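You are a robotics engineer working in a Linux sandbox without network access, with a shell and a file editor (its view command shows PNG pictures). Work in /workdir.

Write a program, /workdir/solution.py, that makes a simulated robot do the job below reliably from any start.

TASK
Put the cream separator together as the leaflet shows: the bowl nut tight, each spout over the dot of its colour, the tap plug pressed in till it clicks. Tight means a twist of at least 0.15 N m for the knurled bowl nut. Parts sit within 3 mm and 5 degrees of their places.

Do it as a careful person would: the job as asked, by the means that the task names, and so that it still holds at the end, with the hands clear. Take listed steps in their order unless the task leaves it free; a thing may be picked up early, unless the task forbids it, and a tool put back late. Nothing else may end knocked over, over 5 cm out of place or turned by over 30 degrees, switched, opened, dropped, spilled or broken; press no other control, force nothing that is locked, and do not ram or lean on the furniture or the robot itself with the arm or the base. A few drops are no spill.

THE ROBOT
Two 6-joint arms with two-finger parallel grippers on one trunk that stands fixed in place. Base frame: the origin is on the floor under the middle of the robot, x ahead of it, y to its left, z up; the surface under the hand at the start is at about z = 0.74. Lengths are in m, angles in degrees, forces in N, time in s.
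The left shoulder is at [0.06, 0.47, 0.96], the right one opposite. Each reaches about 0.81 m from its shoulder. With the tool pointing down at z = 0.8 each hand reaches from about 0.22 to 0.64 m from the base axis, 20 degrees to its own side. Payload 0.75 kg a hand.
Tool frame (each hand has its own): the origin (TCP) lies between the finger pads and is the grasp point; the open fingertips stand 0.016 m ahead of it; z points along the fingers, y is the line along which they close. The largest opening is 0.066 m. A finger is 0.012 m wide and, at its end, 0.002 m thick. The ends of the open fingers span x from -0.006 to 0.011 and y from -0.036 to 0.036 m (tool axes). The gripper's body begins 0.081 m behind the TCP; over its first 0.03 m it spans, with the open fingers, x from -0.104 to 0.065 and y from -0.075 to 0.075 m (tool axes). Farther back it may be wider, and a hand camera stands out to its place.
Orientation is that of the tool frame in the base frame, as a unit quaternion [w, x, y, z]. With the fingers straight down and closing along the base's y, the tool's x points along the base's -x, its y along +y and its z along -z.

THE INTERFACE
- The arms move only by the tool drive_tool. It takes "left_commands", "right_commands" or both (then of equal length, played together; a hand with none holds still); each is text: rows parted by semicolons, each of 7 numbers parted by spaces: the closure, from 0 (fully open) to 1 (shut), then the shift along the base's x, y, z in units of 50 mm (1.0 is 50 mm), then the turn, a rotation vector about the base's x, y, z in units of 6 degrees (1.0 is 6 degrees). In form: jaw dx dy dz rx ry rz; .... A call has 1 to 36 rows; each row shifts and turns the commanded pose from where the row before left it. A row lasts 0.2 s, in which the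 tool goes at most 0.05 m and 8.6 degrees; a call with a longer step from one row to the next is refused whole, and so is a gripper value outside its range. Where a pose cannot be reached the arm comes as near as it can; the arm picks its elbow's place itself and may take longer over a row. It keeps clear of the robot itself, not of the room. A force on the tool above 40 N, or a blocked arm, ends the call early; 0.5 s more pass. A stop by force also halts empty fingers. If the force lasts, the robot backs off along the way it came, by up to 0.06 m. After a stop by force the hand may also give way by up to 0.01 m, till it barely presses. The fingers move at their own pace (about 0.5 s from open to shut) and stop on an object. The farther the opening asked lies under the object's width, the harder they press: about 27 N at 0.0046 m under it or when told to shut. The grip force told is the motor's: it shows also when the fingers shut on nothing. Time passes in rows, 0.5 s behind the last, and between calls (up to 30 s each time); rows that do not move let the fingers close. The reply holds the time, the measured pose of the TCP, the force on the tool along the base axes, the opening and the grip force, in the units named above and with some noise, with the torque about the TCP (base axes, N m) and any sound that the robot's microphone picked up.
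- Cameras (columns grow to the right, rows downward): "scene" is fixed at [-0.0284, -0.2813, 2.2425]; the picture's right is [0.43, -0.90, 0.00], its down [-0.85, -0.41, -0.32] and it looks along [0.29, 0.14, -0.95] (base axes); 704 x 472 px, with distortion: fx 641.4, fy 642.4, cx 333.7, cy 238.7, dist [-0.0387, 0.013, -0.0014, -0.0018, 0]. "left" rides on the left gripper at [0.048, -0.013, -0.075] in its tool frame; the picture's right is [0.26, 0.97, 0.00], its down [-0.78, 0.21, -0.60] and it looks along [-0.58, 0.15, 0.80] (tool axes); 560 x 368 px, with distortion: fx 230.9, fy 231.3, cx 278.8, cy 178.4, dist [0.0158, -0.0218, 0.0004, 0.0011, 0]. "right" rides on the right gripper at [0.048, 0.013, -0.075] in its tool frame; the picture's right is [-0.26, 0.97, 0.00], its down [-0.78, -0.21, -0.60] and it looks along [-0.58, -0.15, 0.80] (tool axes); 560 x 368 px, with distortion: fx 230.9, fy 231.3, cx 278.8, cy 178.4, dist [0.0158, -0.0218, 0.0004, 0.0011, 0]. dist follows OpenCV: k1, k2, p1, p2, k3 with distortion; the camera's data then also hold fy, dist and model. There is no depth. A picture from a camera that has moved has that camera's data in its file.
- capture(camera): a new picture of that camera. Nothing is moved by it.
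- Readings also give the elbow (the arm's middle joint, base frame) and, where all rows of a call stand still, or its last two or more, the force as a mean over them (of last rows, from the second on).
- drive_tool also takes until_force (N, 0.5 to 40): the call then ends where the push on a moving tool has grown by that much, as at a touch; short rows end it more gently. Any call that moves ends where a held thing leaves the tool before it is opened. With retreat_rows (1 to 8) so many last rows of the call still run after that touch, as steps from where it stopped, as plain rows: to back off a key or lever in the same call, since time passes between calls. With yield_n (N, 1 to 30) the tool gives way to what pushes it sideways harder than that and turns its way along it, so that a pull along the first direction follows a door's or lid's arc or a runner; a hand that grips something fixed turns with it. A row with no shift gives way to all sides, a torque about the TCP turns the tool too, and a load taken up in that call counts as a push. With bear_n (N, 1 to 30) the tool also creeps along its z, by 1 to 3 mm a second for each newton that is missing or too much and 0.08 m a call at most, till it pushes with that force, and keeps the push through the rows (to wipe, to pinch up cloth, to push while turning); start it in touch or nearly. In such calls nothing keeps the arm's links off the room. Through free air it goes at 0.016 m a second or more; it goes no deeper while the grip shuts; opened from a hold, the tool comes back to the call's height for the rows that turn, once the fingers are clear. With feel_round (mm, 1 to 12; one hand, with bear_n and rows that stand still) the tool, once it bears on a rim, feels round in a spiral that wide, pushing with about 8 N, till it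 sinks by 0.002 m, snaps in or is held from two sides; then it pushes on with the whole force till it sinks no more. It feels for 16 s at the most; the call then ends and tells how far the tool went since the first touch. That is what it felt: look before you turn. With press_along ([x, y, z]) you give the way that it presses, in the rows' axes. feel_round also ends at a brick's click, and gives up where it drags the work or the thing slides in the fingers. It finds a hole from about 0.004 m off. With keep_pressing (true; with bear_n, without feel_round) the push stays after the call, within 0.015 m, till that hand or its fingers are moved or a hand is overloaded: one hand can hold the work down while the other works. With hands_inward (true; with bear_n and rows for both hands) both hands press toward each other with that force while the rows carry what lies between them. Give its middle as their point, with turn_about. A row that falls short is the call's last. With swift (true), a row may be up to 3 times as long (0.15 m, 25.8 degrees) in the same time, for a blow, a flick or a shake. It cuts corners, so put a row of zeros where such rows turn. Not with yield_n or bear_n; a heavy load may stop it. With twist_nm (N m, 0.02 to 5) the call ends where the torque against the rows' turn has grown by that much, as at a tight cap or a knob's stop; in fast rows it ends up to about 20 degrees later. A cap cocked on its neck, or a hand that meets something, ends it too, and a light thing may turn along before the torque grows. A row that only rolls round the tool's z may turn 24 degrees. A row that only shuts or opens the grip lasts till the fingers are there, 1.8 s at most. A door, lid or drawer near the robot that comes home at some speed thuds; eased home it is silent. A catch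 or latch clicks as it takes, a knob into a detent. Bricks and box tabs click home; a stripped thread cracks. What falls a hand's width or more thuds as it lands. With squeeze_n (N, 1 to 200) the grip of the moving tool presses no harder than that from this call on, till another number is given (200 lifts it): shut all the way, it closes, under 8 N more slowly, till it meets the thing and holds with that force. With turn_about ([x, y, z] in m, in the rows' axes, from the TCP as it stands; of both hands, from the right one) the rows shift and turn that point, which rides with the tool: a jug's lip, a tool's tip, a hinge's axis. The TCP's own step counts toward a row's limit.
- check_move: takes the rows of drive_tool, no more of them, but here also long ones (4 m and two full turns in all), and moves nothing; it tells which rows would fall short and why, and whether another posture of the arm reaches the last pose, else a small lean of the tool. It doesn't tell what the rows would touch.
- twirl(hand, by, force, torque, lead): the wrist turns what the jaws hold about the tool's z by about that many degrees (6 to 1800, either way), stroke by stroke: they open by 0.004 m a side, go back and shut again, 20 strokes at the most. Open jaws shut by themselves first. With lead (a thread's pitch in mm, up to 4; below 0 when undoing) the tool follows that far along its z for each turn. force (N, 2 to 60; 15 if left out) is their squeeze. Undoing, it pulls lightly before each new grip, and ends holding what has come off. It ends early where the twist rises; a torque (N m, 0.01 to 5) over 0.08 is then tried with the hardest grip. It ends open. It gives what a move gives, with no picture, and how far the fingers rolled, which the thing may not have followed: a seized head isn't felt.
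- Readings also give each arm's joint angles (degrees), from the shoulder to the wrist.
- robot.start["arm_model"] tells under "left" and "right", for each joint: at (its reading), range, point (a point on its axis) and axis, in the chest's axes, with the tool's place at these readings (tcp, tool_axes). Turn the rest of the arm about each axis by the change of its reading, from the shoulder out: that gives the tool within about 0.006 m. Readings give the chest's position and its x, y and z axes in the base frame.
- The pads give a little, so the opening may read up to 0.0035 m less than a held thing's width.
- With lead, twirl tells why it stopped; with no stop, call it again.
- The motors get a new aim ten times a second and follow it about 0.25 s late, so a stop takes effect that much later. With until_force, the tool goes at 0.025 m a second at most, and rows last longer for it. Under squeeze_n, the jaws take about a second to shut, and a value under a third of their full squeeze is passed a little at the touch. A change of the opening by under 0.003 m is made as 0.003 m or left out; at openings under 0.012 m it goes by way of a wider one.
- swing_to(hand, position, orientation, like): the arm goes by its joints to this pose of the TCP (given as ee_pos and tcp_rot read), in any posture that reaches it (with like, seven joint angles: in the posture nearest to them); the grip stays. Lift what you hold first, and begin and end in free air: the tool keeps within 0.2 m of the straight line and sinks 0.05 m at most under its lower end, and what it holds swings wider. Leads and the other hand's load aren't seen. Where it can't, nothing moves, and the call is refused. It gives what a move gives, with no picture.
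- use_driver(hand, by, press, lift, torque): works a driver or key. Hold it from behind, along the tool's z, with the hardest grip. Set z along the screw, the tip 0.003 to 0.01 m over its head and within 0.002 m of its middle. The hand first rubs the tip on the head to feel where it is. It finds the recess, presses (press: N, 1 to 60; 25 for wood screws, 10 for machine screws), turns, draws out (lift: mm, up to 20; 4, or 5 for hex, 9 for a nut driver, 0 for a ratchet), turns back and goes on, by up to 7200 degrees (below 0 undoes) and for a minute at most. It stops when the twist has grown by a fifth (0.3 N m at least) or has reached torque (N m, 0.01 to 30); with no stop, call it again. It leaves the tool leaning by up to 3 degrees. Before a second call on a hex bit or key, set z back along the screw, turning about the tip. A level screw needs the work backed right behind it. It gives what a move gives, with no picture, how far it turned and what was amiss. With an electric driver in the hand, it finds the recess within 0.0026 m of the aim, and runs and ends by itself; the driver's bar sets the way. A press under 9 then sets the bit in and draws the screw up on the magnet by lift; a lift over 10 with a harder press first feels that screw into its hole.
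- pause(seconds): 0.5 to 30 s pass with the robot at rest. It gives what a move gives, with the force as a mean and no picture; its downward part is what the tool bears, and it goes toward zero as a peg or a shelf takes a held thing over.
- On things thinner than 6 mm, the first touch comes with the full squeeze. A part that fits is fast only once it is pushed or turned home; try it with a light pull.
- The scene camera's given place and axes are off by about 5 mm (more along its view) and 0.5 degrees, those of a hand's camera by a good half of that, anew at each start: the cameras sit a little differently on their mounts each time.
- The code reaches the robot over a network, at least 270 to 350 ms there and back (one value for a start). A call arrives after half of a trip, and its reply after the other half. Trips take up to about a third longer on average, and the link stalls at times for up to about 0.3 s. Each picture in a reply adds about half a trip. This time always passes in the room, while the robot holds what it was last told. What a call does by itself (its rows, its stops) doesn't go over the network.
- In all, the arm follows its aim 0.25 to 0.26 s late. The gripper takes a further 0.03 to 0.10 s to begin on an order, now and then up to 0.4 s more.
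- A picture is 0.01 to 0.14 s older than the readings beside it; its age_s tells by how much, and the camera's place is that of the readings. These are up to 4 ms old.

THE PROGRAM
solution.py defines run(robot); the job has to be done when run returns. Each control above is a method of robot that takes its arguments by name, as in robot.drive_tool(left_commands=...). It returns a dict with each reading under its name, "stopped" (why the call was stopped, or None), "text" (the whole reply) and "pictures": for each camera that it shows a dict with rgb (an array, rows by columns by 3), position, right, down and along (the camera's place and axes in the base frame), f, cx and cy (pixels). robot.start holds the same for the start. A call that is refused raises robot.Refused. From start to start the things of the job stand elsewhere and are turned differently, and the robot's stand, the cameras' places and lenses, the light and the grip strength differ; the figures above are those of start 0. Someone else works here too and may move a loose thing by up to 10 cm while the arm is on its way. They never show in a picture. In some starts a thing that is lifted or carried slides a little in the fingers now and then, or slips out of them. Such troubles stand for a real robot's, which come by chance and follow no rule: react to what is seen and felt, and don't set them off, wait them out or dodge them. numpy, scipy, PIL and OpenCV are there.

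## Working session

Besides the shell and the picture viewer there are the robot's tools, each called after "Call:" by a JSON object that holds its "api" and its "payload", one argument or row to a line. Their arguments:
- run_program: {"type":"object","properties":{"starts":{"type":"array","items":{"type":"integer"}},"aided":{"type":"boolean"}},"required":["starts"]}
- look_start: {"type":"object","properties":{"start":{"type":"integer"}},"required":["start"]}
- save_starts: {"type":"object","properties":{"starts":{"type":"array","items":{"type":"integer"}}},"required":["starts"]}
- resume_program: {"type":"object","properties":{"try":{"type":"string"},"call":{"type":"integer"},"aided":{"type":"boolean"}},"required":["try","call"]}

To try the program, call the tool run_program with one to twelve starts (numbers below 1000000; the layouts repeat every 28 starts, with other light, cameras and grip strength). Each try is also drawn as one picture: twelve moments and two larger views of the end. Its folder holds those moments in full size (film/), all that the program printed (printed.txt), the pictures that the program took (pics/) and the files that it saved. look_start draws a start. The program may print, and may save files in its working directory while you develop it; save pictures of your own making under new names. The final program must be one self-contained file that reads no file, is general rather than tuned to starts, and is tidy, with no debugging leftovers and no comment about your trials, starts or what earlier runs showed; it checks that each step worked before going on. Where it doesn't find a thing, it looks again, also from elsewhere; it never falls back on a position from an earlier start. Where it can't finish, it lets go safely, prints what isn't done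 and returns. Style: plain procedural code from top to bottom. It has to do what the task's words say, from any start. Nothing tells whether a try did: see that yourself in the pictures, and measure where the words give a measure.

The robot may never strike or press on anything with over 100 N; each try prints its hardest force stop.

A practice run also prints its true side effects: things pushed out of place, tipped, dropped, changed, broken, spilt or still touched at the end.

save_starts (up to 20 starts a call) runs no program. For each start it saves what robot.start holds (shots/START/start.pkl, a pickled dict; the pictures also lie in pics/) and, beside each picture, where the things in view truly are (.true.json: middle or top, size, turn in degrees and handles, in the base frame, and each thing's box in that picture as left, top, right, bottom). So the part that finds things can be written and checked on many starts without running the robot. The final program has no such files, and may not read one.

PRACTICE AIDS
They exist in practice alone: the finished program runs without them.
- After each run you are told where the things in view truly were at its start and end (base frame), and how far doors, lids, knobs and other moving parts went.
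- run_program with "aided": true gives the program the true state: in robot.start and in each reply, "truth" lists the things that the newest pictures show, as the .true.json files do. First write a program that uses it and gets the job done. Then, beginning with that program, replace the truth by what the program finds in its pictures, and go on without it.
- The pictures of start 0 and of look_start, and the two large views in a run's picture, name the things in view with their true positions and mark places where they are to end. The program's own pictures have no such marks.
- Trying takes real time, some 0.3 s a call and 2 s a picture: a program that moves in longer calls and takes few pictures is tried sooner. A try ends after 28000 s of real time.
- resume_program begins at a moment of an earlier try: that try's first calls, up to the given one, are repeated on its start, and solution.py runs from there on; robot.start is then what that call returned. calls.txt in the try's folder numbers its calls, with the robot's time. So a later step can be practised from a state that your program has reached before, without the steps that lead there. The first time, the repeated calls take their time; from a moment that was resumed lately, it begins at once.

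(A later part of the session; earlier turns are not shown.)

Call:
{"api": "run_program", "payload": {
  "starts": [28,29,30,31,34,35,36,37,38,39,40,55],
  "aided": true
}}

```text
start 28: the program ran to its end; ended at 833 s after 354 calls; force stops 0; side effects: sep stand was pushed out of place; picture: runs/029_start28/film.png
truly, at the start (base frame, m): bowl base middle [0.517, 0.075, 0.783], turned -105.0 degrees; sealing ring middle [0.278, 0.307, 0.76], turned -91.0 degrees; cone disc middle [0.276, 0.217, 0.772], turned -91.0 degrees; cone disc middle [0.273, 0.127, 0.772], turned -91.0 degrees; cone disc middle [0.271, 0.037, 0.772], turned -91.0 degrees; cone disc middle [0.368, 0.305, 0.772], turned -91.0 degrees; cone disc middle [0.366, 0.215, 0.772], turned -91.0 degrees; cone disc middle [0.363, 0.125, 0.772], turned -91.0 degrees; brass top disc middle [0.361, 0.035, 0.777], turned -91.0 degrees; bowl hood middle [0.523, 0.25, 0.773], turned -43.0 degrees; skim milk spout middle [0.311, -0.238, 0.769], turned 91.0 degrees; cream spout middle [0.275, -0.442, 0.761], turned -58.0 degrees; float chamber middle [0.469, -0.316, 0.763], turned -115.0 degrees; milk float middle [0.295, 0.411, 0.753], turned 21.0 degrees; milk tank middle [0.479, -0.492, 0.78], turned -174.0 degrees; knurled bowl nut middle [0.579, 0.353, 0.746], turned 136.0 degrees
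truly, at the end (base frame, m): bowl base middle [0.517, 0.075, 0.783], turned -105.0 degrees; sealing ring middle [0.278, 0.307, 0.76], turned -91.0 degrees; cone disc middle [0.276, 0.217, 0.772], turned -91.0 degrees; cone disc middle [0.273, 0.127, 0.772], turned -91.0 degrees; cone disc middle [0.271, 0.037, 0.772], turned -91.0 degrees; cone disc middle [0.368, 0.305, 0.772], turned -91.0 degrees; cone disc middle [0.366, 0.215, 0.772], turned -91.0 degrees; cone disc middle [0.363, 0.125, 0.772], turned -91.0 degrees; brass top disc middle [0.361, 0.035, 0.777], turned -91.0 degrees; bowl hood middle [0.523, 0.25, 0.773], turned -43.0 degrees; skim milk spout middle [0.384, -0.076, 0.858], turned 131.0 degrees; cream spout middle [0.388, -0.126, 0.9], turned -124.0 degrees; float chamber middle [0.405, -0.1, 0.936], turned -17.0 degrees; milk tank middle [0.404, -0.1, 0.991], turned 166.0 degrees; knurled bowl nut middle [0.579, 0.353, 0.746], turned 136.0 degrees; tap plug middle [0.404, -0.1, 1.004], turned -131.0 degrees
fit_part yellow spout it does not sit right

start 29: the program ran to its end; ended at 861 s after 369 calls; force stops 0; side effects: none; picture: runs/029_start29/film.png
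truly, at the start (base frame, m): bowl base middle [0.53, 0.053, 0.783], turned 146.0 degrees; sealing ring middle [0.256, 0.296, 0.76], turned -84.0 degrees; cone disc middle [0.265, 0.206, 0.772], turned -84.0 degrees; cone disc middle [0.274, 0.117, 0.772], turned -84.0 degrees; cone disc middle [0.284, 0.027, 0.772], turned -84.0 degrees; cone disc middle [0.345, 0.305, 0.772], turned -84.0 degrees; cone disc middle [0.354, 0.216, 0.772], turned -84.0 degrees; cone disc middle [0.364, 0.126, 0.772], turned -84.0 degrees; brass top disc middle [0.373, 0.037, 0.777], turned -84.0 degrees; bowl hood middle [0.48, 0.248, 0.773], turned 88.0 degrees; skim milk spout middle [0.396, -0.235, 0.769], turned 70.0 degrees; cream spout middle [0.253, -0.447, 0.761], turned -93.0 degrees; float chamber middle [0.602, -0.242, 0.763], turned -67.0 degrees; milk float middle [0.559, 0.395, 0.753], turned 74.0 degrees; milk tank middle [0.589, -0.454, 0.78], turned -92.0 degrees; knurled bowl nut middle [0.583, 0.31, 0.746], turned 8.0 degrees
truly, at the end (base frame, m): bowl base middle [0.53, 0.053, 0.783], turned 146.0 degrees; sealing ring middle [0.256, 0.296, 0.76], turned -84.0 degrees; cone disc middle [0.265, 0.206, 0.772], turned -84.0 degrees; cone disc middle [0.274, 0.117, 0.772], turned -84.0 degrees; cone disc middle [0.284, 0.027, 0.772], turned -84.0 degrees; cone disc middle [0.345, 0.305, 0.772], turned -84.0 degrees; cone disc middle [0.354, 0.216, 0.772], turned -84.0 degrees; cone disc middle [0.364, 0.126, 0.772], turned -84.0 degrees; brass top disc middle [0.373, 0.037, 0.777], turned -84.0 degrees; bowl hood middle [0.48, 0.248, 0.773], turned 88.0 degrees; skim milk spout middle [0.387, -0.074, 0.858], turned 124.0 degrees; cream spout middle [0.388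, -0.127, 0.9], turned -124.0 degrees; float chamber middle [0.407, -0.101, 0.936], turned -37.0 degrees; milk tank middle [0.407, -0.102, 0.991], turned -61.0 degrees; tap plug middle [0.407, -0.102, 1.004], turned -167.0 degrees; draining board middle [0.314, 0.166, 0.763], turned -84.0 degrees
lay_out_plug it does not show in the hand
fit_part float a part is no longer where it was
fit_part plug a part is no longer where it was

start 30: the program ran to its end; ended at 734 s after 319 calls; force stops 0; side effects: none; picture: runs/029_start30/film.png
truly, at the start (base frame, m): bowl base middle [0.6, 0.119, 0.783], turned -73.0 degrees; sealing ring middle [0.286, 0.348, 0.76], turned -83.0 degrees; cone disc middle [0.298, 0.259, 0.772], turned -83.0 degrees; cone disc middle [0.309, 0.17, 0.772], turned -83.0 degrees; cone disc middle [0.32, 0.08, 0.772], turned -83.0 degrees; cone disc middle [0.376, 0.359, 0.772], turned -83.0 degrees; cone disc middle [0.387, 0.27, 0.772], turned -83.0 degrees; cone disc middle [0.398, 0.181, 0.772], turned -83.0 degrees; brass top disc middle [0.41, 0.092, 0.777], turned -83.0 degrees; bowl hood middle [0.553, 0.427, 0.773], turned -7.0 degrees; skim milk spout middle [0.353, -0.213, 0.769], turned -18.0 degrees; cream spout middle [0.289, -0.394, 0.761], turned -91.0 degrees; float chamber middle [0.692, -0.189, 0.763], turned 146.0 degrees; milk float middle [0.407, 0.471, 0.753], turned -121.0 degrees; milk tank middle [0.557, -0.503, 0.78], turned 143.0 degrees; knurled bowl nut middle [0.582, 0.221, 0.746], turned 167.0 degrees
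truly, at the end (base frame, m): bowl base middle [0.6, 0.119, 0.783], turned -73.0 degrees; sealing ring middle [0.286, 0.348, 0.76], turned -83.0 degrees; cone disc middle [0.298, 0.259, 0.772], turned -83.0 degrees; cone disc middle [0.309, 0.17, 0.772], turned -83.0 degrees; cone disc middle [0.32, 0.08, 0.772], turned -83.0 degrees; cone disc middle [0.376, 0.359, 0.772], turned -83.0 degrees; cone disc middle [0.387, 0.27, 0.772], turned -83.0 degrees; cone disc middle [0.398, 0.181, 0.772], turned -83.0 degrees; brass top disc middle [0.41, 0.092, 0.777], turned -83.0 degrees; bowl hood middle [0.553, 0.427, 0.773], turned -7.0 degrees; skim milk spout middle [0.438, -0.024, 0.858], turned 124.0 degrees; cream spout middle [0.437, -0.076, 0.9], turned -126.0 degrees; float chamber middle [0.456, -0.05, 0.936], turned 163.0 degrees; milk tank middle [0.456, -0.05, 0.991], turned -97.0 degrees; tap plug middle [0.456, -0.05, 1.004], turned -133.0 degrees; draining board middle [0.348, 0.22, 0.763], turned -83.0 degrees

start 31: the program ran to its end; ended at 775 s after 315 calls; force stops 0; side effects: none; picture: runs/029_start31/film.png
truly, at the start (base frame, m): bowl base middle [0.504, 0.04, 0.783], turned 14.0 degrees; sealing ring middle [0.304, 0.326, 0.76], turned -92.0 degrees; cone disc middle [0.301, 0.236, 0.772], turned -92.0 degrees; cone disc middle [0.297, 0.146, 0.772], turned -92.0 degrees; cone disc middle [0.294, 0.056, 0.772], turned -92.0 degrees; cone disc middle [0.394, 0.322, 0.772], turned -92.0 degrees; cone disc middle [0.391, 0.232, 0.772], turned -92.0 degrees; cone disc middle [0.387, 0.142, 0.772], turned -92.0 degrees; brass top disc middle [0.384, 0.052, 0.777], turned -92.0 degrees; bowl hood middle [0.516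, 0.173, 0.773], turned -8.0 degrees; skim milk spout middle [0.331, -0.268, 0.769], turned -15.0 degrees; cream spout middle [0.273, -0.474, 0.761], turned -113.0 degrees; float chamber middle [0.576, -0.301, 0.763], turned -47.0 degrees; milk float middle [0.519, 0.269, 0.753], turned 5.0 degrees; milk tank middle [0.513, -0.475, 0.78], turned 2.0 degrees; knurled bowl nut middle [0.469, 0.368, 0.746], turned 89.0 degrees
truly, at the end (base frame, m): bowl base middle [0.504, 0.04, 0.783], turned 14.0 degrees; sealing ring middle [0.304, 0.326, 0.76], turned -92.0 degrees; cone disc middle [0.301, 0.236, 0.772], turned -92.0 degrees; cone disc middle [0.297, 0.146, 0.772], turned -92.0 degrees; cone disc middle [0.294, 0.056, 0.772], turned -92.0 degrees; cone disc middle [0.391, 0.232, 0.772], turned -92.0 degrees; cone disc middle [0.387, 0.142, 0.772], turned -92.0 degrees; brass top disc middle [0.384, 0.052, 0.777], turned -92.0 degrees; bowl hood middle [0.516, 0.173, 0.773], turned -8.0 degrees; skim milk spout middle [0.387, -0.073, 0.858], turned 124.0 degrees; cream spout middle [0.387, -0.125, 0.9], turned -125.0 degrees; float chamber middle [0.405, -0.099, 0.936], turned -14.0 degrees; milk tank middle [0.404, -0.099, 0.991], turned 119.0 degrees; tap plug middle [0.404, -0.099, 1.004], turned -79.0 degrees; draining board middle [0.344, 0.189, 0.763], turned -92.0 degrees; separator crank middle [0.53, -0.162, 0.792], turned to 0.0 degrees (shut 0.0, open 360.0)
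truly, parts that move: separator crank turns from 0 (shut) to 360 (open) degrees: 0 at the start, 0 to 0 on the way, 0 at the end

start 34: the program ran to its end; ended at 300 s after 117 calls; force stops 0; side effects: none; picture: runs/029_start34/film.png
truly, at the start (base frame, m): bowl base middle [0.5, 0.087, 0.783], turned 22.0 degrees; sealing ring middle [0.282, 0.358, 0.76], turned -90.0 degrees; cone disc middle [0.283, 0.268, 0.772], turned -90.0 degrees; cone disc middle [0.284, 0.178, 0.772], turned -90.0 degrees; cone disc middle [0.284, 0.088, 0.772], turned -90.0 degrees; cone disc middle [0.372, 0.359, 0.772], turned -90.0 degrees; cone disc middle [0.373, 0.269, 0.772], turned -90.0 degrees; cone disc middle [0.374, 0.179, 0.772], turned -90.0 degrees; brass top disc middle [0.374, 0.089, 0.777], turned -90.0 degrees; bowl hood middle [0.562, 0.235, 0.773], turned -83.0 degrees; skim milk spout middle [0.356, -0.206, 0.769], turned 5.0 degrees; cream spout middle [0.279, -0.408, 0.761], turned -76.0 degrees; float chamber middle [0.625, -0.203, 0.763], turned 1.0 degrees; milk float middle [0.453, 0.506, 0.753], turned -143.0 degrees; milk tank middle [0.529, -0.426, 0.78], turned -69.0 degrees; knurled bowl nut middle [0.488, 0.221, 0.746], turned 2.0 degrees
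truly, at the end (base frame, m): bowl base middle [0.5, 0.087, 0.783], turned 22.0 degrees; sealing ring middle [0.282, 0.358, 0.76], turned -90.0 degrees; cone disc middle [0.283, 0.268, 0.772], turned -90.0 degrees; cone disc middle [0.284, 0.088, 0.772], turned -90.0 degrees; cone disc middle [0.372, 0.359, 0.772], turned -90.0 degrees; cone disc middle [0.373, 0.269, 0.772], turned -90.0 degrees; cone disc middle [0.374, 0.179, 0.772], turned -90.0 degrees; brass top disc middle [0.374, 0.089, 0.777], turned -90.0 degrees; bowl hood middle [0.562, 0.235, 0.773], turned -83.0 degrees; skim milk spout middle [0.384, -0.026, 0.858], turned 131.0 degrees; cream spout middle [0.387, -0.076, 0.9], turned -125.0 degrees; float chamber middle [0.541, -0.209, 0.763], turned -75.0 degrees; milk float middle [0.453, 0.506, 0.753], turned -143.0 degrees; milk tank middle [0.529, -0.426, 0.78], turned -69.0 degrees; knurled bowl nut middle [0.488, 0.221, 0.746], turned 2.0 degrees; tap plug middle [0.365, -0.323, 0.75], turned 114.0 degrees
fit_part chamber a part is no longer where it was
fit_part chamber stopped in row 7 (right hand): the held thing left the tool; the commanded pose is now the measured one
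CRASH RuntimeError('stopped in row 7 (right hand): the held thing left the tool; the commanded pose is now the measured one')

start 35: the program ran to its end; ended at 466 s after 173 calls; force stops 0; side effects: none; picture: runs/029_start35/film.png
truly, at the start (base frame, m): bowl base middle [0.483, 0.094, 0.783], turned 170.0 degrees; sealing ring middle [0.253, 0.41, 0.76], turned -93.0 degrees; cone disc middle [0.248, 0.32, 0.772], turned -93.0 degrees; cone disc middle [0.244, 0.231, 0.772], turned -93.0 degrees; cone disc middle [0.239, 0.141, 0.772], turned -93.0 degrees; cone disc middle [0.343, 0.406, 0.772], turned -93.0 degrees; cone disc middle [0.338, 0.316, 0.772], turned -93.0 degrees; cone disc middle [0.334, 0.226, 0.772], turned -93.0 degrees; brass top disc middle [0.329, 0.136, 0.777], turned -93.0 degrees; bowl hood middle [0.511, 0.223, 0.773], turned -103.0 degrees; skim milk spout middle [0.281, -0.218, 0.769], turned -15.0 degrees; cream spout middle [0.274, -0.434, 0.761], turned 164.0 degrees; float chamber middle [0.483, -0.252, 0.763], turned -158.0 degrees; milk float middle [0.494, 0.319, 0.753], turned 73.0 degrees; milk tank middle [0.497, -0.469, 0.78], turned -15.0 degrees; knurled bowl nut middle [0.428, 0.361, 0.746], turned -104.0 degrees
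truly, at the end (base frame, m): bowl base middle [0.483, 0.094, 0.783], turned 170.0 degrees; sealing ring middle [0.253, 0.41, 0.76], turned -93.0 degrees; cone disc middle [0.248, 0.32, 0.772], turned -93.0 degrees; cone disc middle [0.244, 0.231, 0.772], turned -93.0 degrees; cone disc middle [0.239, 0.141, 0.772], turned -93.0 degrees; cone disc middle [0.343, 0.406, 0.772], turned -93.0 degrees; cone disc middle [0.338, 0.316, 0.772], turned -93.0 degrees; cone disc middle [0.334, 0.226, 0.772], turned -93.0 degrees; brass top disc middle [0.329, 0.136, 0.777], turned -93.0 degrees; bowl hood middle [0.511, 0.223, 0.773], turned -103.0 degrees; skim milk spout middle [0.337, -0.024, 0.858], turned 125.0 degrees; cream spout middle [0.336, -0.076, 0.9], turned -126.0 degrees; float chamber middle [0.355, -0.05, 0.936], turned 166.0 degrees; milk tank middle [0.354, -0.05, 0.991], turned -15.0 degrees; knurled bowl nut middle [0.428, 0.361, 0.746], turned -104.0 degrees; tap plug middle [0.567, -0.006, 0.75], turned -83.0 degrees
fit_part plug the grip missed it
fit_part plug no hand can bring it home
CRASH RuntimeError('no hand can bring it home')

start 36: the program ran to its end; ended at 765 s after 329 calls; force stops 0; side effects: none; picture: runs/029_start36/film.png
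truly, at the start (base frame, m): bowl base middle [0.576, -0.005, 0.783], turned -179.0 degrees; sealing ring middle [0.308, 0.291, 0.76], turned -80.0 degrees; cone disc middle [0.324, 0.203, 0.772], turned -80.0 degrees; cone disc middle [0.34, 0.114, 0.772], turned -80.0 degrees; cone disc middle [0.356, 0.025, 0.772], turned -80.0 degrees; cone disc middle [0.396, 0.307, 0.772], turned -80.0 degrees; cone disc middle [0.412, 0.219, 0.772], turned -80.0 degrees; cone disc middle [0.428, 0.13, 0.772], turned -80.0 degrees; brass top disc middle [0.445, 0.042, 0.777], turned -80.0 degrees; bowl hood middle [0.583, 0.142, 0.773], turned -86.0 degrees; skim milk spout middle [0.381, -0.318, 0.769], turned -15.0 degrees; cream spout middle [0.336, -0.525, 0.761], turned -79.0 degrees; float chamber middle [0.615, -0.344, 0.763], turned -171.0 degrees; milk float middle [0.605, 0.305, 0.753], turned -16.0 degrees; milk tank middle [0.564, -0.611, 0.78], turned 130.0 degrees; knurled bowl nut middle [0.614, 0.374, 0.746], turned -127.0 degrees
truly, at the end (base frame, m): bowl base middle [0.576, -0.005, 0.783], turned -179.0 degrees; sealing ring middle [0.308, 0.291, 0.76], turned -80.0 degrees; cone disc middle [0.324, 0.203, 0.772], turned -80.0 degrees; cone disc middle [0.34, 0.114, 0.772], turned -80.0 degrees; cone disc middle [0.356, 0.025, 0.772], turned -80.0 degrees; cone disc middle [0.396, 0.307, 0.772], turned -80.0 degrees; cone disc middle [0.412, 0.219, 0.772], turned -80.0 degrees; cone disc middle [0.428, 0.13, 0.772], turned -80.0 degrees; brass top disc middle [0.445, 0.042, 0.777], turned -80.0 degrees; bowl hood middle [0.583, 0.142, 0.773], turned -86.0 degrees; skim milk spout middle [0.449, -0.119, 0.858], turned 102.0 degrees; cream spout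 middle [0.437, -0.177, 0.9], turned -126.0 degrees; float chamber middle [0.456, -0.151, 0.936], turned 179.0 degrees; milk tank middle [0.456, -0.151, 0.991], turned -155.0 degrees; knurled bowl nut middle [0.614, 0.374, 0.746], turned -127.0 degrees; tap plug middle [0.456, -0.151, 1.004], turned -127.0 degrees
truly, parts that move: separator crank turns from 0 (shut) to 360 (open) degrees: 0 at the start, 0 to 0 on the way, 0 at the end

start 37: the program ran to its end; ended at 453 s after 169 calls; force stops 0; side effects: none; picture: runs/029_start37/film.png
truly, at the start (base frame, m): bowl base middle [0.556, 0.08, 0.783], turned 172.0 degrees; sealing ring middle [0.341, 0.416, 0.76], turned -110.0 degrees; cone disc middle [0.311, 0.332, 0.772], turned -110.0 degrees; cone disc middle [0.281, 0.247, 0.772], turned -110.0 degrees; cone disc middle [0.251, 0.162, 0.772], turned -110.0 degrees; cone disc middle [0.426, 0.386, 0.772], turned -110.0 degrees; cone disc middle [0.396, 0.301, 0.772], turned -110.0 degrees; cone disc middle [0.366, 0.217, 0.772], turned -110.0 degrees; brass top disc middle [0.335, 0.132, 0.777], turned -110.0 degrees; bowl hood middle [0.538, 0.191, 0.773], turned 85.0 degrees; skim milk spout middle [0.362, -0.223, 0.769], turned -2.0 degrees; cream spout middle [0.292, -0.363, 0.761], turned 3.0 degrees; float chamber middle [0.664, -0.255, 0.763], turned 167.0 degrees; milk float middle [0.557, 0.418, 0.753], turned 165.0 degrees; milk tank middle [0.52, -0.501, 0.78], turned 92.0 degrees; knurled bowl nut middle [0.573, 0.323, 0.746], turned 117.0 degrees
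truly, at the end (base frame, m): bowl base middle [0.556, 0.08, 0.783], turned 172.0 degrees; sealing ring middle [0.341, 0.416, 0.76], turned -110.0 degrees; cone disc middle [0.311, 0.332, 0.772], turned -110.0 degrees; cone disc middle [0.281, 0.247, 0.772], turned -110.0 degrees; cone disc middle [0.251, 0.162, 0.772], turned -110.0 degrees; cone disc middle [0.426, 0.386, 0.772], turned -110.0 degrees; cone disc middle [0.396, 0.301, 0.772], turned -110.0 degrees; cone disc middle [0.366, 0.217, 0.772], turned -110.0 degrees; brass top disc middle [0.335, 0.132, 0.777], turned -110.0 degrees; bowl hood middle [0.538, 0.191, 0.773], turned 85.0 degrees; skim milk spout middle [0.387, -0.024, 0.858], turned 125.0 degrees; cream spout middle [0.388, -0.076, 0.9], turned -126.0 degrees; float chamber middle [0.407, -0.05, 0.936], turned -157.0 degrees; milk tank middle [0.407, -0.05, 0.991], turned -144.0 degrees; knurled bowl nut middle [0.573, 0.323, 0.746], turned 117.0 degrees; tap plug middle [0.267, -0.386, 0.75], turned 41.0 degrees
fit_part plug it does not show in the hand
fit_part plug a part is no longer where it was
CRASH RuntimeError('a part is no longer where it was')

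start 38: the program ran to its end; ended at 790 s after 319 calls; force stops 1, the hardest at 40 N; side effects: none; picture: runs/029_start38/film.png
truly, at the start (base frame, m): bowl base middle [0.539, 0.073, 0.783], turned -109.0 degrees; sealing ring middle [0.278, 0.357, 0.76], turned -94.0 degrees; cone disc middle [0.272, 0.267, 0.772], turned -94.0 degrees; cone disc middle [0.267, 0.177, 0.772], turned -94.0 degrees; cone disc middle [0.261, 0.087, 0.772], turned -94.0 degrees; cone disc middle [0.368, 0.351, 0.772], turned -94.0 degrees; cone disc middle [0.362, 0.262, 0.772], turned -94.0 degrees; cone disc middle [0.357, 0.172, 0.772], turned -94.0 degrees; brass top disc middle [0.351, 0.082, 0.777], turned -94.0 degrees; bowl hood middle [0.482, 0.22, 0.773], turned -103.0 degrees; skim milk spout middle [0.339, -0.26, 0.769], turned 9.0 degrees; cream spout middle [0.314, -0.451, 0.761], turned -127.0 degrees; float chamber middle [0.566, -0.296, 0.763], turned -33.0 degrees; milk float middle [0.505, 0.343, 0.753], turned -166.0 degrees; milk tank middle [0.537, -0.529, 0.78], turned -21.0 degrees; knurled bowl nut middle [0.562, 0.169, 0.746], turned -26.0 degrees
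truly, at the end (base frame, m): bowl base middle [0.539, 0.073, 0.783], turned -109.0 degrees; sealing ring middle [0.278, 0.357, 0.76], turned -94.0 degrees; cone disc middle [0.272, 0.267, 0.772], turned -94.0 degrees; cone disc middle [0.267, 0.177, 0.772], turned -94.0 degrees; cone disc middle [0.261, 0.087, 0.772], turned -94.0 degrees; cone disc middle [0.368, 0.351, 0.772], turned -94.0 degrees; cone disc middle [0.362, 0.262, 0.772], turned -94.0 degrees; cone disc middle [0.357, 0.172, 0.772], turned -94.0 degrees; brass top disc middle [0.351, 0.082, 0.777], turned -94.0 degrees; bowl hood middle [0.482, 0.22, 0.773], turned -103.0 degrees; skim milk spout middle [0.374, -0.094, 0.858], turned 170.0 degrees; cream spout middle [0.387, -0.125, 0.9], turned -125.0 degrees; float chamber middle [0.406, -0.099, 0.936], turned 18.0 degrees; milk tank middle [0.406, -0.1, 0.991], turned -32.0 degrees; knurled bowl nut middle [0.562, 0.169, 0.746], turned -26.0 degrees; tap plug middle [0.406, -0.1, 1.004], turned -128.0 degrees
truly, parts that move: separator crank turns from 0 (shut) to 360 (open) degrees: 0 at the start, 0 to 0 on the way, 0 at the end

start 39: the program ran to its end; ended at 462 s after 193 calls; force stops 0; side effects: none; picture: runs/029_start39/film.png
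truly, at the start (base frame, m): bowl base middle [0.482, 0.056, 0.783], turned 35.0 degrees; sealing ring middle [0.265, 0.351, 0.76], turned -97.0 degrees; cone disc middle [0.254, 0.261, 0.772], turned -97.0 degrees; cone disc middle [0.242, 0.172, 0.772], turned -97.0 degrees; cone disc middle [0.231, 0.083, 0.772], turned -97.0 degrees; cone disc middle [0.354, 0.339, 0.772], turned -97.0 degrees; cone disc middle [0.343, 0.25, 0.772], turned -97.0 degrees; cone disc middle [0.331, 0.161, 0.772], turned -97.0 degrees; brass top disc middle [0.32, 0.072, 0.777], turned -97.0 degrees; bowl hood middle [0.515, 0.449, 0.773], turned -6.0 degrees; skim milk spout middle [0.344, -0.279, 0.769], turned -19.0 degrees; cream spout middle [0.285, -0.48, 0.761], turned -122.0 degrees; float chamber middle [0.611, -0.258, 0.763], turned 177.0 degrees; milk float middle [0.493, 0.218, 0.753], turned -33.0 degrees; milk tank middle [0.531, -0.486, 0.78], turned -16.0 degrees; knurled bowl nut middle [0.592, 0.085, 0.746], turned -70.0 degrees
truly, at the end (base frame, m): sealing ring middle [0.265, 0.351, 0.76], turned -97.0 degrees; cone disc middle [0.254, 0.261, 0.772], turned -97.0 degrees; cone disc middle [0.242, 0.172, 0.772], turned -97.0 degrees; cone disc middle [0.231, 0.083, 0.772], turned -97.0 degrees; cone disc middle [0.354, 0.339, 0.772], turned -97.0 degrees; cone disc middle [0.343, 0.25, 0.772], turned -97.0 degrees; cone disc middle [0.331, 0.161, 0.772], turned -97.0 degrees; brass top disc middle [0.32, 0.072, 0.777], turned -97.0 degrees; bowl hood middle [0.515, 0.449, 0.773], turned -6.0 degrees; skim milk spout middle [0.386, -0.074, 0.858], turned 126.0 degrees; cream spout middle [0.387, -0.126, 0.9], turned -125.0 degrees; float chamber middle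 [0.404, -0.099, 0.936], turned -141.0 degrees; milk tank middle [0.405, -0.099, 0.991], turned 95.0 degrees; knurled bowl nut middle [0.592, 0.085, 0.746], turned -70.0 degrees; tap plug middle [0.419, -0.4, 0.75], turned 16.0 degrees; draining board middle [0.293, 0.211, 0.763], turned -97.0 degrees
lay_out_plug it does not show in the hand
fit_part plug a part is no longer where it was
fit_part plug a part is no longer where it was
CRASH RuntimeError('a part is no longer where it was')

start 40: the program ran to its end; ended at 166 s after 57 calls; force stops 1, the hardest at 70 N; side effects: none; picture: runs/029_start40/film.png
truly, at the start (base frame, m): bowl base middle [0.5, 0.05, 0.783], turned -90.0 degrees; sealing ring middle [0.245, 0.319, 0.76], turned -87.0 degrees; cone disc middle [0.25, 0.229, 0.772], turned -87.0 degrees; cone disc middle [0.255, 0.139, 0.772], turned -87.0 degrees; cone disc middle [0.26, 0.049, 0.772], turned -87.0 degrees; cone disc middle [0.335, 0.324, 0.772], turned -87.0 degrees; cone disc middle [0.34, 0.234, 0.772], turned -87.0 degrees; cone disc middle [0.345, 0.144, 0.772], turned -87.0 degrees; brass top disc middle [0.35, 0.054, 0.777], turned -87.0 degrees; bowl hood middle [0.466, 0.166, 0.773], turned 131.0 degrees; skim milk spout middle [0.331, -0.268, 0.769], turned -15.0 degrees; cream spout middle [0.27, -0.456, 0.761], turned -110.0 degrees; float chamber middle [0.652, -0.225, 0.763], turned 112.0 degrees; milk float middle [0.575, 0.227, 0.753], turned -77.0 degrees; milk tank middle [0.493, -0.492, 0.78], turned 159.0 degrees; knurled bowl nut middle [0.477, 0.271, 0.746], turned -98.0 degrees
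truly, at the end (base frame, m): bowl base middle [0.5, 0.05, 0.783], turned -90.0 degrees; sealing ring middle [0.245, 0.319, 0.76], turned -87.0 degrees; cone disc middle [0.25, 0.229, 0.772], turned -87.0 degrees; cone disc middle [0.255, 0.139, 0.772], turned -87.0 degrees; cone disc middle [0.26, 0.049, 0.772], turned -87.0 degrees; cone disc middle [0.335, 0.324, 0.772], turned -87.0 degrees; cone disc middle [0.34, 0.234, 0.772], turned -87.0 degrees; cone disc middle [0.345, 0.144, 0.772], turned -87.0 degrees; brass top disc middle [0.35, 0.054, 0.777], turned -87.0 degrees; bowl hood middle [0.466, 0.166, 0.773], turned 131.0 degrees; skim milk spout middle [0.331, -0.268, 0.769], turned -15.0 degrees; cream spout middle [0.27, -0.456, 0.761], turned -110.0 degrees; float chamber middle [0.652, -0.225, 0.763], turned 112.0 degrees; milk float middle [0.575, 0.227, 0.753], turned -77.0 degrees; milk tank middle [0.493, -0.492, 0.78], turned 159.0 degrees; knurled bowl nut middle [0.477, 0.271, 0.746], turned -98.0 degrees
truly, parts that move: separator crank turns from 0 (shut) to 360 (open) degrees: 0 at the start, 0 to 0 on the way, 0 at the end
lay_out_plug a part is no longer where it was
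lay_out_plug the grip missed it
CRASH RuntimeError('the grip missed it')

start 55: the program ran to its end; ended at 358 s after 133 calls; force stops 0; side effects: none; picture: runs/029_start55/film.png
truly, at the start (base frame, m): bowl base middle [0.472, 0.028, 0.783], turned -88.0 degrees; sealing ring middle [0.227, 0.258, 0.76], turned -87.0 degrees; cone disc middle [0.233, 0.168, 0.772], turned -87.0 degrees; cone disc middle [0.238, 0.079, 0.772], turned -87.0 degrees; cone disc middle [0.244, -0.011, 0.772], turned -87.0 degrees; cone disc middle [0.317, 0.264, 0.772], turned -87.0 degrees; cone disc middle [0.323, 0.174, 0.772], turned -87.0 degrees; cone disc middle [0.328, 0.084, 0.772], turned -87.0 degrees; brass top disc middle [0.333, -0.006, 0.777], turned -87.0 degrees; bowl hood middle [0.446, 0.165, 0.773], turned 74.0 degrees; skim milk spout middle [0.362, -0.288, 0.769], turned -167.0 degrees; cream spout middle [0.262, -0.496, 0.761], turned 74.0 degrees; float chamber middle [0.548, -0.336, 0.763], turned -133.0 degrees; milk float middle [0.445, 0.358, 0.753], turned 75.0 degrees; milk tank middle [0.527, -0.538, 0.78], turned -108.0 degrees; knurled bowl nut middle [0.497, 0.259, 0.746], turned -17.0 degrees
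truly, at the end (base frame, m): bowl base middle [0.472, 0.028, 0.783], turned -88.0 degrees; cone disc middle [0.238, 0.079, 0.772], turned -87.0 degrees; cone disc middle [0.244, -0.011, 0.772], turned -87.0 degrees; cone disc middle [0.317, 0.264, 0.772], turned -87.0 degrees; cone disc middle [0.323, 0.174, 0.772], turned -87.0 degrees; cone disc middle [0.328, 0.084, 0.772], turned -87.0 degrees; brass top disc middle [0.333, -0.006, 0.777], turned -87.0 degrees; bowl hood middle [0.446, 0.165, 0.773], turned 74.0 degrees; skim milk spout middle [0.387, -0.124, 0.858], turned 125.0 degrees; cream spout middle [0.386, -0.176, 0.9], turned -126.0 degrees; float chamber middle [0.404, -0.15, 0.936], turned -130.0 degrees; milk float middle [0.445, 0.358, 0.753], turned 75.0 degrees; milk tank middle [0.527, -0.538, 0.78], turned -108.0 degrees; tap plug middle [0.354, -0.395, 0.75], turned -174.0 degrees; separator crank middle [0.53, -0.212, 0.792], turned to 0.0 degrees (shut 0.0, open 360.0); leaflet middle [0.693, 0.249, 0.873], turned -90.0 degrees
truly, parts that move: separator crank turns from 0 (shut) to 360 (open) degrees: 0 at the start, 0 to 0 on the way, 0 at the end
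fit_part float no hand can bring it home
fit_part float no hand can bring it home
CRASH RuntimeError('no hand can bring it home')
```

```bash
cd /workdir; cat src/g_room.py src/h_plan.py
```

```text
# ---------------------------------------------------------------- keeping clear

FIELD = 60

# Balls that fill a finger (x, distance from the pad, z, radius) and the rest of the hand (x, y, z, radius), in mm.
FINGER_BALLS = np.array([[1, 1, 14, 1.5], [7, 1.5, 15, 1.5], [-3, 3, 3, 3.5], [8, 4, 3, 4.5], [-9, 7, -12, 6.5], [9, 9, -12, 8.5],
                         [-15, 10, -27, 9], [13, 14, -27, 12], [-21, 15, -43, 14], [17, 18, -43, 16], [-10, 18, -60, 19], [10, 18, -60, 19]]) * MM
HAND_BALLS = np.array([[x, y, -79, 21] for x in (-10, 10) for y in range(-60, 61, 24)] + [[36, 0, -84, 16], [54, -13, -79, 16], [54, 13, -79, 16],
                      [-78, 0, -114, 38], [-42, 0, -118, 26], [0, 0, -115, 38], [0, 0, -155, 38], [0, 0, -200, 45]]) * MM
FOREARM_BALLS = np.array([[0, 0, -behind, 46] for behind in range(0, 281, 40)]) * MM


def fixtures():
    """What stands up round the spindle: the stand's fittings, the leaflet, the jug and the wall."""
    if not known('stand'):
        return []
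    stand = pose_of('stand')
    jug, wall = ((290, 430), (-560, -400), (0, 190)), ((440, 600), (-900, 900), (0, 900))
    return [box(stand, *ranges) for ranges in FITTINGS + [jug, wall]] + STATE['leaflet']


def furniture():
    """The fixtures with the robot's deck, the stand's plate and the rack."""
    plate = [box(pose_of('stand'), *PLATE)] if known('stand') else []
    return fixtures() + plate + STATE['rack'] + [box(frame(), (-300, 190), (-620, 620), (0, 835))]


def distance_field(outline):
    """Distances from a solid of revolution on a 1 mm grid of radius and height."""
    corners = np.rint(np.r_[[[-0.002, outline[0, 1]]], outline, [[-0.002, outline[-1, 1]]]] / MM + [0, FIELD]).astype(np.int32)
    outside = np.ones(corners.max(0)[::-1] + FIELD, np.uint8)
    cv2.fillPoly(outside, [corners], 0)
    return (cv2.distanceTransform(outside, cv2.DIST_L2, 5) - cv2.distanceTransform(1 - outside, cv2.DIST_L2, 5)) * MM


FIELDS = {kind: [distance_field(solid['outline']) for solid in solids] for kind, solids in SHAPES.items()}


def gaps(poses, balls, skip=()):
    """For each pose of a set of balls, the least room between them and anything round about."""
    poses = np.asarray(poses)
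    points = balls[:, :3] @ poses[:, :3, :3].transpose(0, 2, 1) + poses[:, None, :3, 3]
    low, high = points.min((0, 1)), points.max((0, 1))
    room = points[..., 2] - TABLE
    for back, half in furniture():
        beyond = np.abs(carry(back, points)) - half
        room = np.minimum(room, np.linalg.norm(np.maximum(beyond, 0), axis=-1) + np.minimum(beyond.max(-1), 0))
    for name, thing in THINGS.items():
        T = pose_of(name)
        far = np.linalg.norm(T[:3, 3] - np.clip(T[:3, 3], low, high)) > REACH[thing['kind']] + FIELD * MM
        if name in skip or thing['lost'] or thing['parent'] in ARMS or far:
            continue
        for solid, field in zip(SHAPES[thing['kind']], FIELDS[thing['kind']]):
            x, y, z = np.moveaxis(carry(invert(T @ solid['place']), points) / MM, -1, 0)
            rows = np.clip(z + FIELD + 0.5, 0, field.shape[0] - 1).astype(int)
            columns = np.minimum(np.hypot(x, y) + 0.5, field.shape[1] - 1).astype(int)
            distance = field[rows, columns]
            room = np.minimum(room, np.where(distance < (FIELD - 3) * MM, distance, 1))
    return (room - balls[:, 3]).min(1)


def apart(poses, balls, other_poses, other_balls):
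    """The least room between two sets of balls, for each pair of their poses."""
    mine = np.concatenate([carry(T, balls[:, :3]) for T in poses])
    room = [(cdist(mine, carry(T, other_balls[:, :3])) - other_balls[:, 3]).min(1) for T in other_poses]
    return (np.reshape(room, (len(other_poses), len(poses), -1)) - balls[:, 3]).min(2).T


def forearm_pose(hand, q):
    """A frame at the wrist whose z runs along the forearm, away from the elbow."""
    return frame(linkage(hand, q)[2][3], about_z(q[0]) @ about_y(q[1] + q[2]))


def arm_parts(hand, joints):
    return ([tool_pose(hand, q) for q in joints], moving_balls(hand)), ([forearm_pose(hand, q) for q in joints], FOREARM_BALLS)


def arm_room(hand, joints):
    """The least room round the hand, its load and the forearm at each posture."""
    return np.min([gaps(*part) for part in arm_parts(hand, joints)], axis=0)


def arms_apart(hand, joints, other_joints):
    """The least room between one arm at each posture and the other at any of its postures."""
    pairs = itertools.product(arm_parts(hand, joints), arm_parts(other_hand(hand), other_joints))
    return np.min([apart(*mine, *theirs) for mine, theirs in pairs], axis=(0, 2))


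def other_hand(hand):
    return 'left' if hand == 'right' else 'right'


def hand_balls(width):
    fingers = FINGER_BALLS + [0, width / 2, 0, 0]
    return np.r_[fingers, fingers * [1, -1, 1, 1], HAND_BALLS]


def thing_balls(kind, T):
    """Points all over a thing's surface."""
    angles, rings = np.arange(12) * np.pi / 6, []
    for solid in SHAPES[kind]:
        outline = np.r_[solid['outline'][:1] * [0.1, 1], solid['outline']]
        for a, b in zip(outline, outline[1:]):
            for r, z in np.linspace(a, b, int(np.hypot(*(b - a)) / 0.02) + 2)[1:]:
                rings.append(carry(T @ solid['place'], np.c_[r * np.cos(angles), r * np.sin(angles), np.full(12, z)]))
    return np.pad(np.concatenate(rings), ((0, 0), (0, 1)))


def held_by(hand):
    return next((name for name, thing in THINGS.items() if thing['parent'] == hand), None)


def moving_balls(hand):
    """The hand with what it holds."""
    name, balls = held_by(hand), hand_balls(max(ARMS[hand]['width'], OPENING * (1 - ARMS[hand]['jaw'])))
    return balls if name is None else np.r_[balls, thing_balls(THINGS[name]['kind'], THINGS[name]['T'])]


def note_rack():
    """The board, pegs and bars that the discs and the ring lie on stay obstacles when those are gone."""
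    names = [name for name in DISCS + ['top disc', 'ring'] if not THINGS[name]['lost']]
    places = np.array([pose_of(name)[:3, 3] * [1, 1, 0] + TABLE * UP for name in names])
    steps = (places[:, None] - places)[..., :2].reshape(-1, 2) @ [1, 1j]
    yaw = np.angle((steps[np.abs(np.abs(steps) - 0.09) < 0.015] ** 4).sum()) / 4
    STATE['rack'] = []
    for name, place in zip(names, places):
        place = frame(place, about_z(yaw))
        uprights = [((-20, -14), (-38, 38), (0, 18)), ((14, 20), (-38, 38), (0, 18))] if name == 'ring' else [((-8, 8), (-8, 8), (0, 46))]
        STATE['rack'] += [box(place, *ranges) for ranges in uprights + [((-46, 46), (-46, 46), (0, 8))]]


# ---------------------------------------------------------------- going places

def within_limits(q):
    return q is not None and (q > JOINT_LOW).all() and (q < JOINT_HIGH).all()


def eased(count):
    """Parts of a way for so many rows, with a soft start and a softer end."""
    speeds = np.minimum(np.minimum(np.arange(1, count + 1) / 2, np.arange(count, 0, -1) / 3), 1)
    return np.cumsum(speeds) / speeds.sum()


def line(hand, T, pace=0.012, start=None):
    """Joint readings along the straight way to a pose, as far as it can be reached."""
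    start = tool_pose(hand) if start is None else start
    step = difference(T, start)
    length = max(np.linalg.norm(step[:3]), 0.2 * np.linalg.norm(step[3:]))
    path = []
    for part in eased(int(length / pace) + (3 if length > pace else 1)):
        q = readings_for(hand, nudged(start, part * step))
        if q is None or q[2] < JOINT_LOW[2] - 6 * DEG or np.abs(q - (path or [ARMS[hand]['q']])[-1]).max() > 40 * DEG:
            break
        path.append(q)
    return path


def move(hand, path, **options):
    demand(path, 'the arm cannot reach there')
    reply = follow(hand, path, **options)
    demand(not reply['stopped'], reply['stopped'])


def glide(hand, T, pace=0.012):
    move(hand, line(hand, T, pace))


def settle(hand, T, point, sideways, upward):
    """Corrects the hand till a point of it is that near its place, or as low as what lies under it allows."""
    for attempt in range(7):
        if ARMS[hand]['borne'] > 16:
            relax(hand)
            T = shifted(T, (tool_pose(hand)[2, 3] + 0.5 * MM - T[2, 3]) * UP)
        amiss = carry(T, point) - carry(tool_pose(hand), point)
        level = abs(amiss[2]) < upward * (1 + attempt / 6)
        if attempt == 6 or level and np.linalg.norm(amiss[:2]) < sideways * (1 + attempt / 6):
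            return
        glide(hand, shifted(T, -amiss[2] * UP) if level else T)


def bent_way(hand, end, bends):
    """The joints' way to a posture, bent near its start and near its end, and how much room it lacks at worst."""
    start, t = ARMS[hand]['q'], np.linspace(0, 1, 41)[:, None]
    path = start + (end - start) * t * t * (3 - 2 * t) + 3 * t * (1 - t) * ((1 - t) * bends[0] + t * bends[1])
    if (path < np.min([JOINT_LOW, start, end], 0) - DEG).any() or (path > np.max([JOINT_HIGH, start, end], 0) + DEG).any():
        return path, np.inf, bends
    gone = distances_along(hand, path)
    room = np.minimum(arm_room(hand, path), arms_apart(hand, path, [ARMS[other_hand(hand)]['q']]))
    wanted = np.minimum(np.minimum(room[0] + 0.25 * gone, room[-1] + 0.25 * (gone[-1] - gone)) - 4 * MM, 25 * MM)
    return path, (wanted - room).max(), bends


def arch(hand, end, trials=0):
    """A way to a posture that arches as high as the things on it call for; where that fails, other bends are tried."""
    best, chance = (None, np.inf, None), np.random.default_rng(0)
    for lift in np.array([0, 5, 10, 16, 24, 34, 46, 60]) * DEG:
        if best[1] > 0:
            best = min(best, bent_way(hand, end, np.array([[0, -lift, 0, 0, 0, 0]] * 2)), key=lambda way: way[1])
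    for _ in range(trials):
        if best[1] > 3 * MM:
            bends = 0.9 * best[2] + chance.normal(size=(2, 6)) * chance.uniform(2, 12) * DEG
            best = min(best, bent_way(hand, end, bends), key=lambda way: way[1])
    return best[:2]


def distances_along(hand, path):
    places = np.array([forward(hand, q)[:3, 3] for q in path])
    return np.r_[0, np.cumsum(np.linalg.norm(np.diff(places, axis=0), axis=1))]


def travel(hand, T):
    """Goes to a pose by the joints."""
    end = readings_for(hand, T)
    demand(end is not None, 'the arm cannot reach there')
    path, lacking = arch(hand, end, 300)
    record('travel', hand, lacking, 0)  #dbg
    demand(lacking < 20 * MM, 'there is no clear way')
    steps = np.maximum(np.diff(distances_along(hand, path)) / 0.03, np.abs(np.diff(path, axis=0)).max(1) / (5 * DEG))
    effort = np.r_[0, np.cumsum(steps + 1e-6)]
    parts = eased(int(effort[-1]) + 3) * effort[-1]
    move(hand, list(np.array([np.interp(parts, effort, joint) for joint in path.T]).T))


def set_jaw(hand, width, squeeze=200):
    arm = ARMS[hand]
    arm['jaw'] = float(np.clip(1 - width / OPENING, 0, 1))
    return send(hand, [arm['aim']] * 2, squeeze_n=squeeze)


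def relax(hand):
    """Takes the motors' aims back to where the joints are, so that the hand no longer presses."""
    arm = ARMS[hand]
    arm['way'] = np.zeros(6)
    return send(hand, [arm['q'] + lead(hand, arm['q'], arm['way'])] * 2)


def press(hand, q, point, force, shift):
    """From the posture q, pushes down on a point with so many newtons and moves it sideways by a shift."""
    arm, J = ARMS[hand], jacobian(hand, q, point)
    torques = J[:3].T @ (-force * UP)
    arm['way'] = np.sign(torques) * (np.abs(torques) > 0.03 * force)
    aim = q + torques / STIFFNESS + np.linalg.solve(J, np.r_[shift, 0, 0, 0]) + lead(hand, q, arm['way'])
    return send(hand, [(arm['aim'] + aim) / 2, aim, aim])


def lift_off(hand):
    """Ends a push and raises the hand briskly by the shoulder alone, so that it drags nothing sideways."""
    arm = ARMS[hand]
    arm['way'] = np.array([0, -1.0, 0, 0, 0, 0])
    raised = arm['q'] + 3 * DEG * arm['way']
    return send(hand, [arm['q'] + lead(hand, arm['q'], np.zeros(6))] + [raised + lead(hand, raised, arm['way'])] * 2)


def park(hand):
    home = frame([0.36, 0.45 * SIDE[hand], 1.03], leaning(0, 10 * DEG))
    if np.linalg.norm(tool_pose(hand)[:3, 3] - home[:3, 3]) > 0.08:
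        travel(hand, home)


def make_way(hand, poses):
    """Takes the other arm back if it stands near these poses or the way to the first of them."""
    joints = [q for q in (readings_for(hand, T) for T in poses) if q is not None]
    other = other_hand(hand)
    if joints and arms_apart(hand, joints + list(arch(hand, joints[0])[0][10:]), [ARMS[other]['q']]).min() < 0.022:
        park(other)


# ---------------------------------------------------------------- choosing grips

# Where a part is held (radius, height) and how far along the pads; the opening to come with, to hold and to let go, in mm;
# and how far the fingers may lean from the part's axis, in degrees. A part's later grips are makeshifts.
Grip = collections.namedtuple('Grip', 'radius height along opening width release tilts', defaults=[range(0, 66, 5)])
DISC_GRIPS = [Grip(0, 1.5, 10, 66, 59, 66), Grip(0, 1.5, 14.5, 66, 59, 66, range(0, 26, 5))]
GRIPS = {'base': [Grip(0, 52, 4, 46, 15.6, 30)], 'ring': [Grip(32.4, height, 11.5, 17, 5.3, 12.8) for height in (6.5, 9)],
         'disc': DISC_GRIPS, 'top disc': DISC_GRIPS, 'hood': [Grip(0, 62, 10, 58, 32.4, 46)], 'nut': [Grip(0, 8, 11, 52, 28.4, 42)],
         'blue spout': [Grip(48.9, 54, 11, 26, 6.2, 28)], 'yellow spout': [Grip(48.9, 41, -2.5, 26, 6.2, 28)],
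         'chamber': [Grip(48.9, 45, -2.5, 26, 6.2, 28)], 'float': [Grip(0, 21, 10, 34, 13.8, 26, range(0, 41, 5)), Grip(0, 21, 10, 34, 13.8, 26, (45, 50, 55))],
         'tank': [Grip(78.1, 77, -4.5, 24, 3.8, 26)],
         'plug': [Grip(0, 73, 9, 40, 23.4, 37, range(30, 151, 10)), Grip(0, 43, 12, 36, 10.1, 24, range(50, 151, 10)),
                  Grip(0, 16, 13, 36, 15.2, 27, range(40, 151, 10)), Grip(0, 73, 12.5, 35, 23.4, 35, range(20, 151, 10))]}
PAD_X = 3.3 * MM
TURNS = [frame(R=about_z(angle)) for angle in np.arange(0, 360, 15) * DEG]


def pad_point(grip):
    return np.array([PAD_X, 0, grip.along * MM])


def grip_pose(grip, tilt, side=1):
    """The tool's pose in a part's frame."""
    R = leaning(0, tilt * DEG)
    return frame(np.array([0, side * grip.radius, grip.height]) * MM - R @ pad_point(grip), R)


def backed(T, distance):
    return shifted(T, -distance * T[:3, 2])


def posture_cost(q):
    if not within_limits(q):
        return np.inf
    stretch = (0.29 / np.sin((q[2] - ELBOW_BEND) / 2)) ** 2
    q = q / DEG
    return stretch + (max(35 - q[4], 0) / 20) ** 2 + (q[3] / 130) ** 4 + (q[5] / 150) ** 4 + (q[4] / 125) ** 8


def visit_costs(hand, skip, poses, rise, width):
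    """How awkward it is to come to each pose along the fingers and to go up from it."""
    costs, stops, forearms = np.zeros(len(poses)), [], []
    for index, T in enumerate(poses):
        joints = []
        for stop in (T, backed(T, 0.05), shifted(T, rise * UP)):
            if costs[index] < np.inf:
                joints.append(readings_for(hand, stop) if T[2, 2] < 0.2 else None)
                costs[index] = max(costs[index], posture_cost(joints[-1]))
        if costs[index] < np.inf:
            stops += [T, backed(T, 0.02), backed(T, 0.05), shifted(T, rise / 2 * UP), shifted(T, rise * UP)]
            forearms.append(forearm_pose(hand, joints[0]))
    if stops:
        room = gaps(stops, hand_balls(width), skip).reshape(len(forearms), -1).min(1)
        room = np.minimum(room, gaps(forearms, FOREARM_BALLS, skip) - 10 * MM)
        costs[costs < np.inf] += np.where(room > -2 * MM, 2 * np.exp(-np.maximum(room, -0.01) / (4 * MM)), np.inf)
    return costs


def all_holds(kind):
    """Every way of holding a part, each with the tool's poses all round the part's axis."""
    holds = []
    for (rank, grip), hand in itertools.product(enumerate(GRIPS[kind]), SIDE):
        for tilt, sign, side in itertools.product(grip.tilts, (1, -1), (1, -1) if grip.radius else (1,)):
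            extra = 1.5 * rank + (0 if kind == 'plug' else ((sign * tilt - 25) / 35) ** 2)
            holds.append({'hand': hand, 'grip': grip, 'poses': [way @ grip_pose(grip, sign * tilt, side) for way in TURNS],
                          'costs': np.full(len(TURNS), extra), 'cost': extra})
            holds[-1]['tilt'] = sign * tilt  #dbg
    return holds


def with_costs(name, hold, role, poses, costs):
    """Adds a visit to a hold. A round part can be picked and placed from different sides, a spout cannot."""
    if name not in DOTS:
        return dict(hold, cost=hold['cost'] + costs.min(), **{role: poses[costs.argmin()]})
    costs = hold['costs'] + costs
    return dict(hold, costs=costs, cost=costs.min(), pick=poses[costs.argmin()], place=poses[costs.argmin()])


def picking(name, holds, start, limit=np.inf):
    """Those holds that can take a part from a pose. The plug swings round between the shutting jaws."""
    able = []
    for hold in (hold for hold in holds if hold['cost'] < limit):
        grip = hold['grip']
        skews = np.array([0] if name != 'plug' else [0, -20, 20, -40, 40, -55, 55] if grip.height < 60 else [0, -15, 15])
        swings = [frame(grip.height * MM * UP, turn(skew * DEG * start[2, :3])) @ frame(-grip.height * MM * UP) for skew in skews]
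        poses = [swing @ T for swing in swings for T in hold['poses']]
        costs = visit_costs(hold['hand'], [] if len(skews) > 3 else [name], [start @ T for T in poses],
                            0.005 if name == 'plug' else 0.05, grip.opening * MM)
        able.append(with_costs(name, hold, 'pick', poses, costs + np.repeat(skews / 35, len(TURNS)) ** 2))
    return sorted((hold for hold in able if hold['cost'] < limit), key=lambda hold: hold['cost'])


def placing(name, holds, goal, rise, limit=np.inf):
    """Those holds that can bring a part down to a goal from so high, the best first."""
    able = [with_costs(name, hold, 'place', hold['poses'],
                       visit_costs(hold['hand'], [name], [goal @ T for T in hold['poses']], rise, hold['grip'].release * MM))
            for hold in holds if hold['cost'] < limit]
    return sorted((hold for hold in able if hold['cost'] < limit), key=lambda hold: hold['cost'])
```

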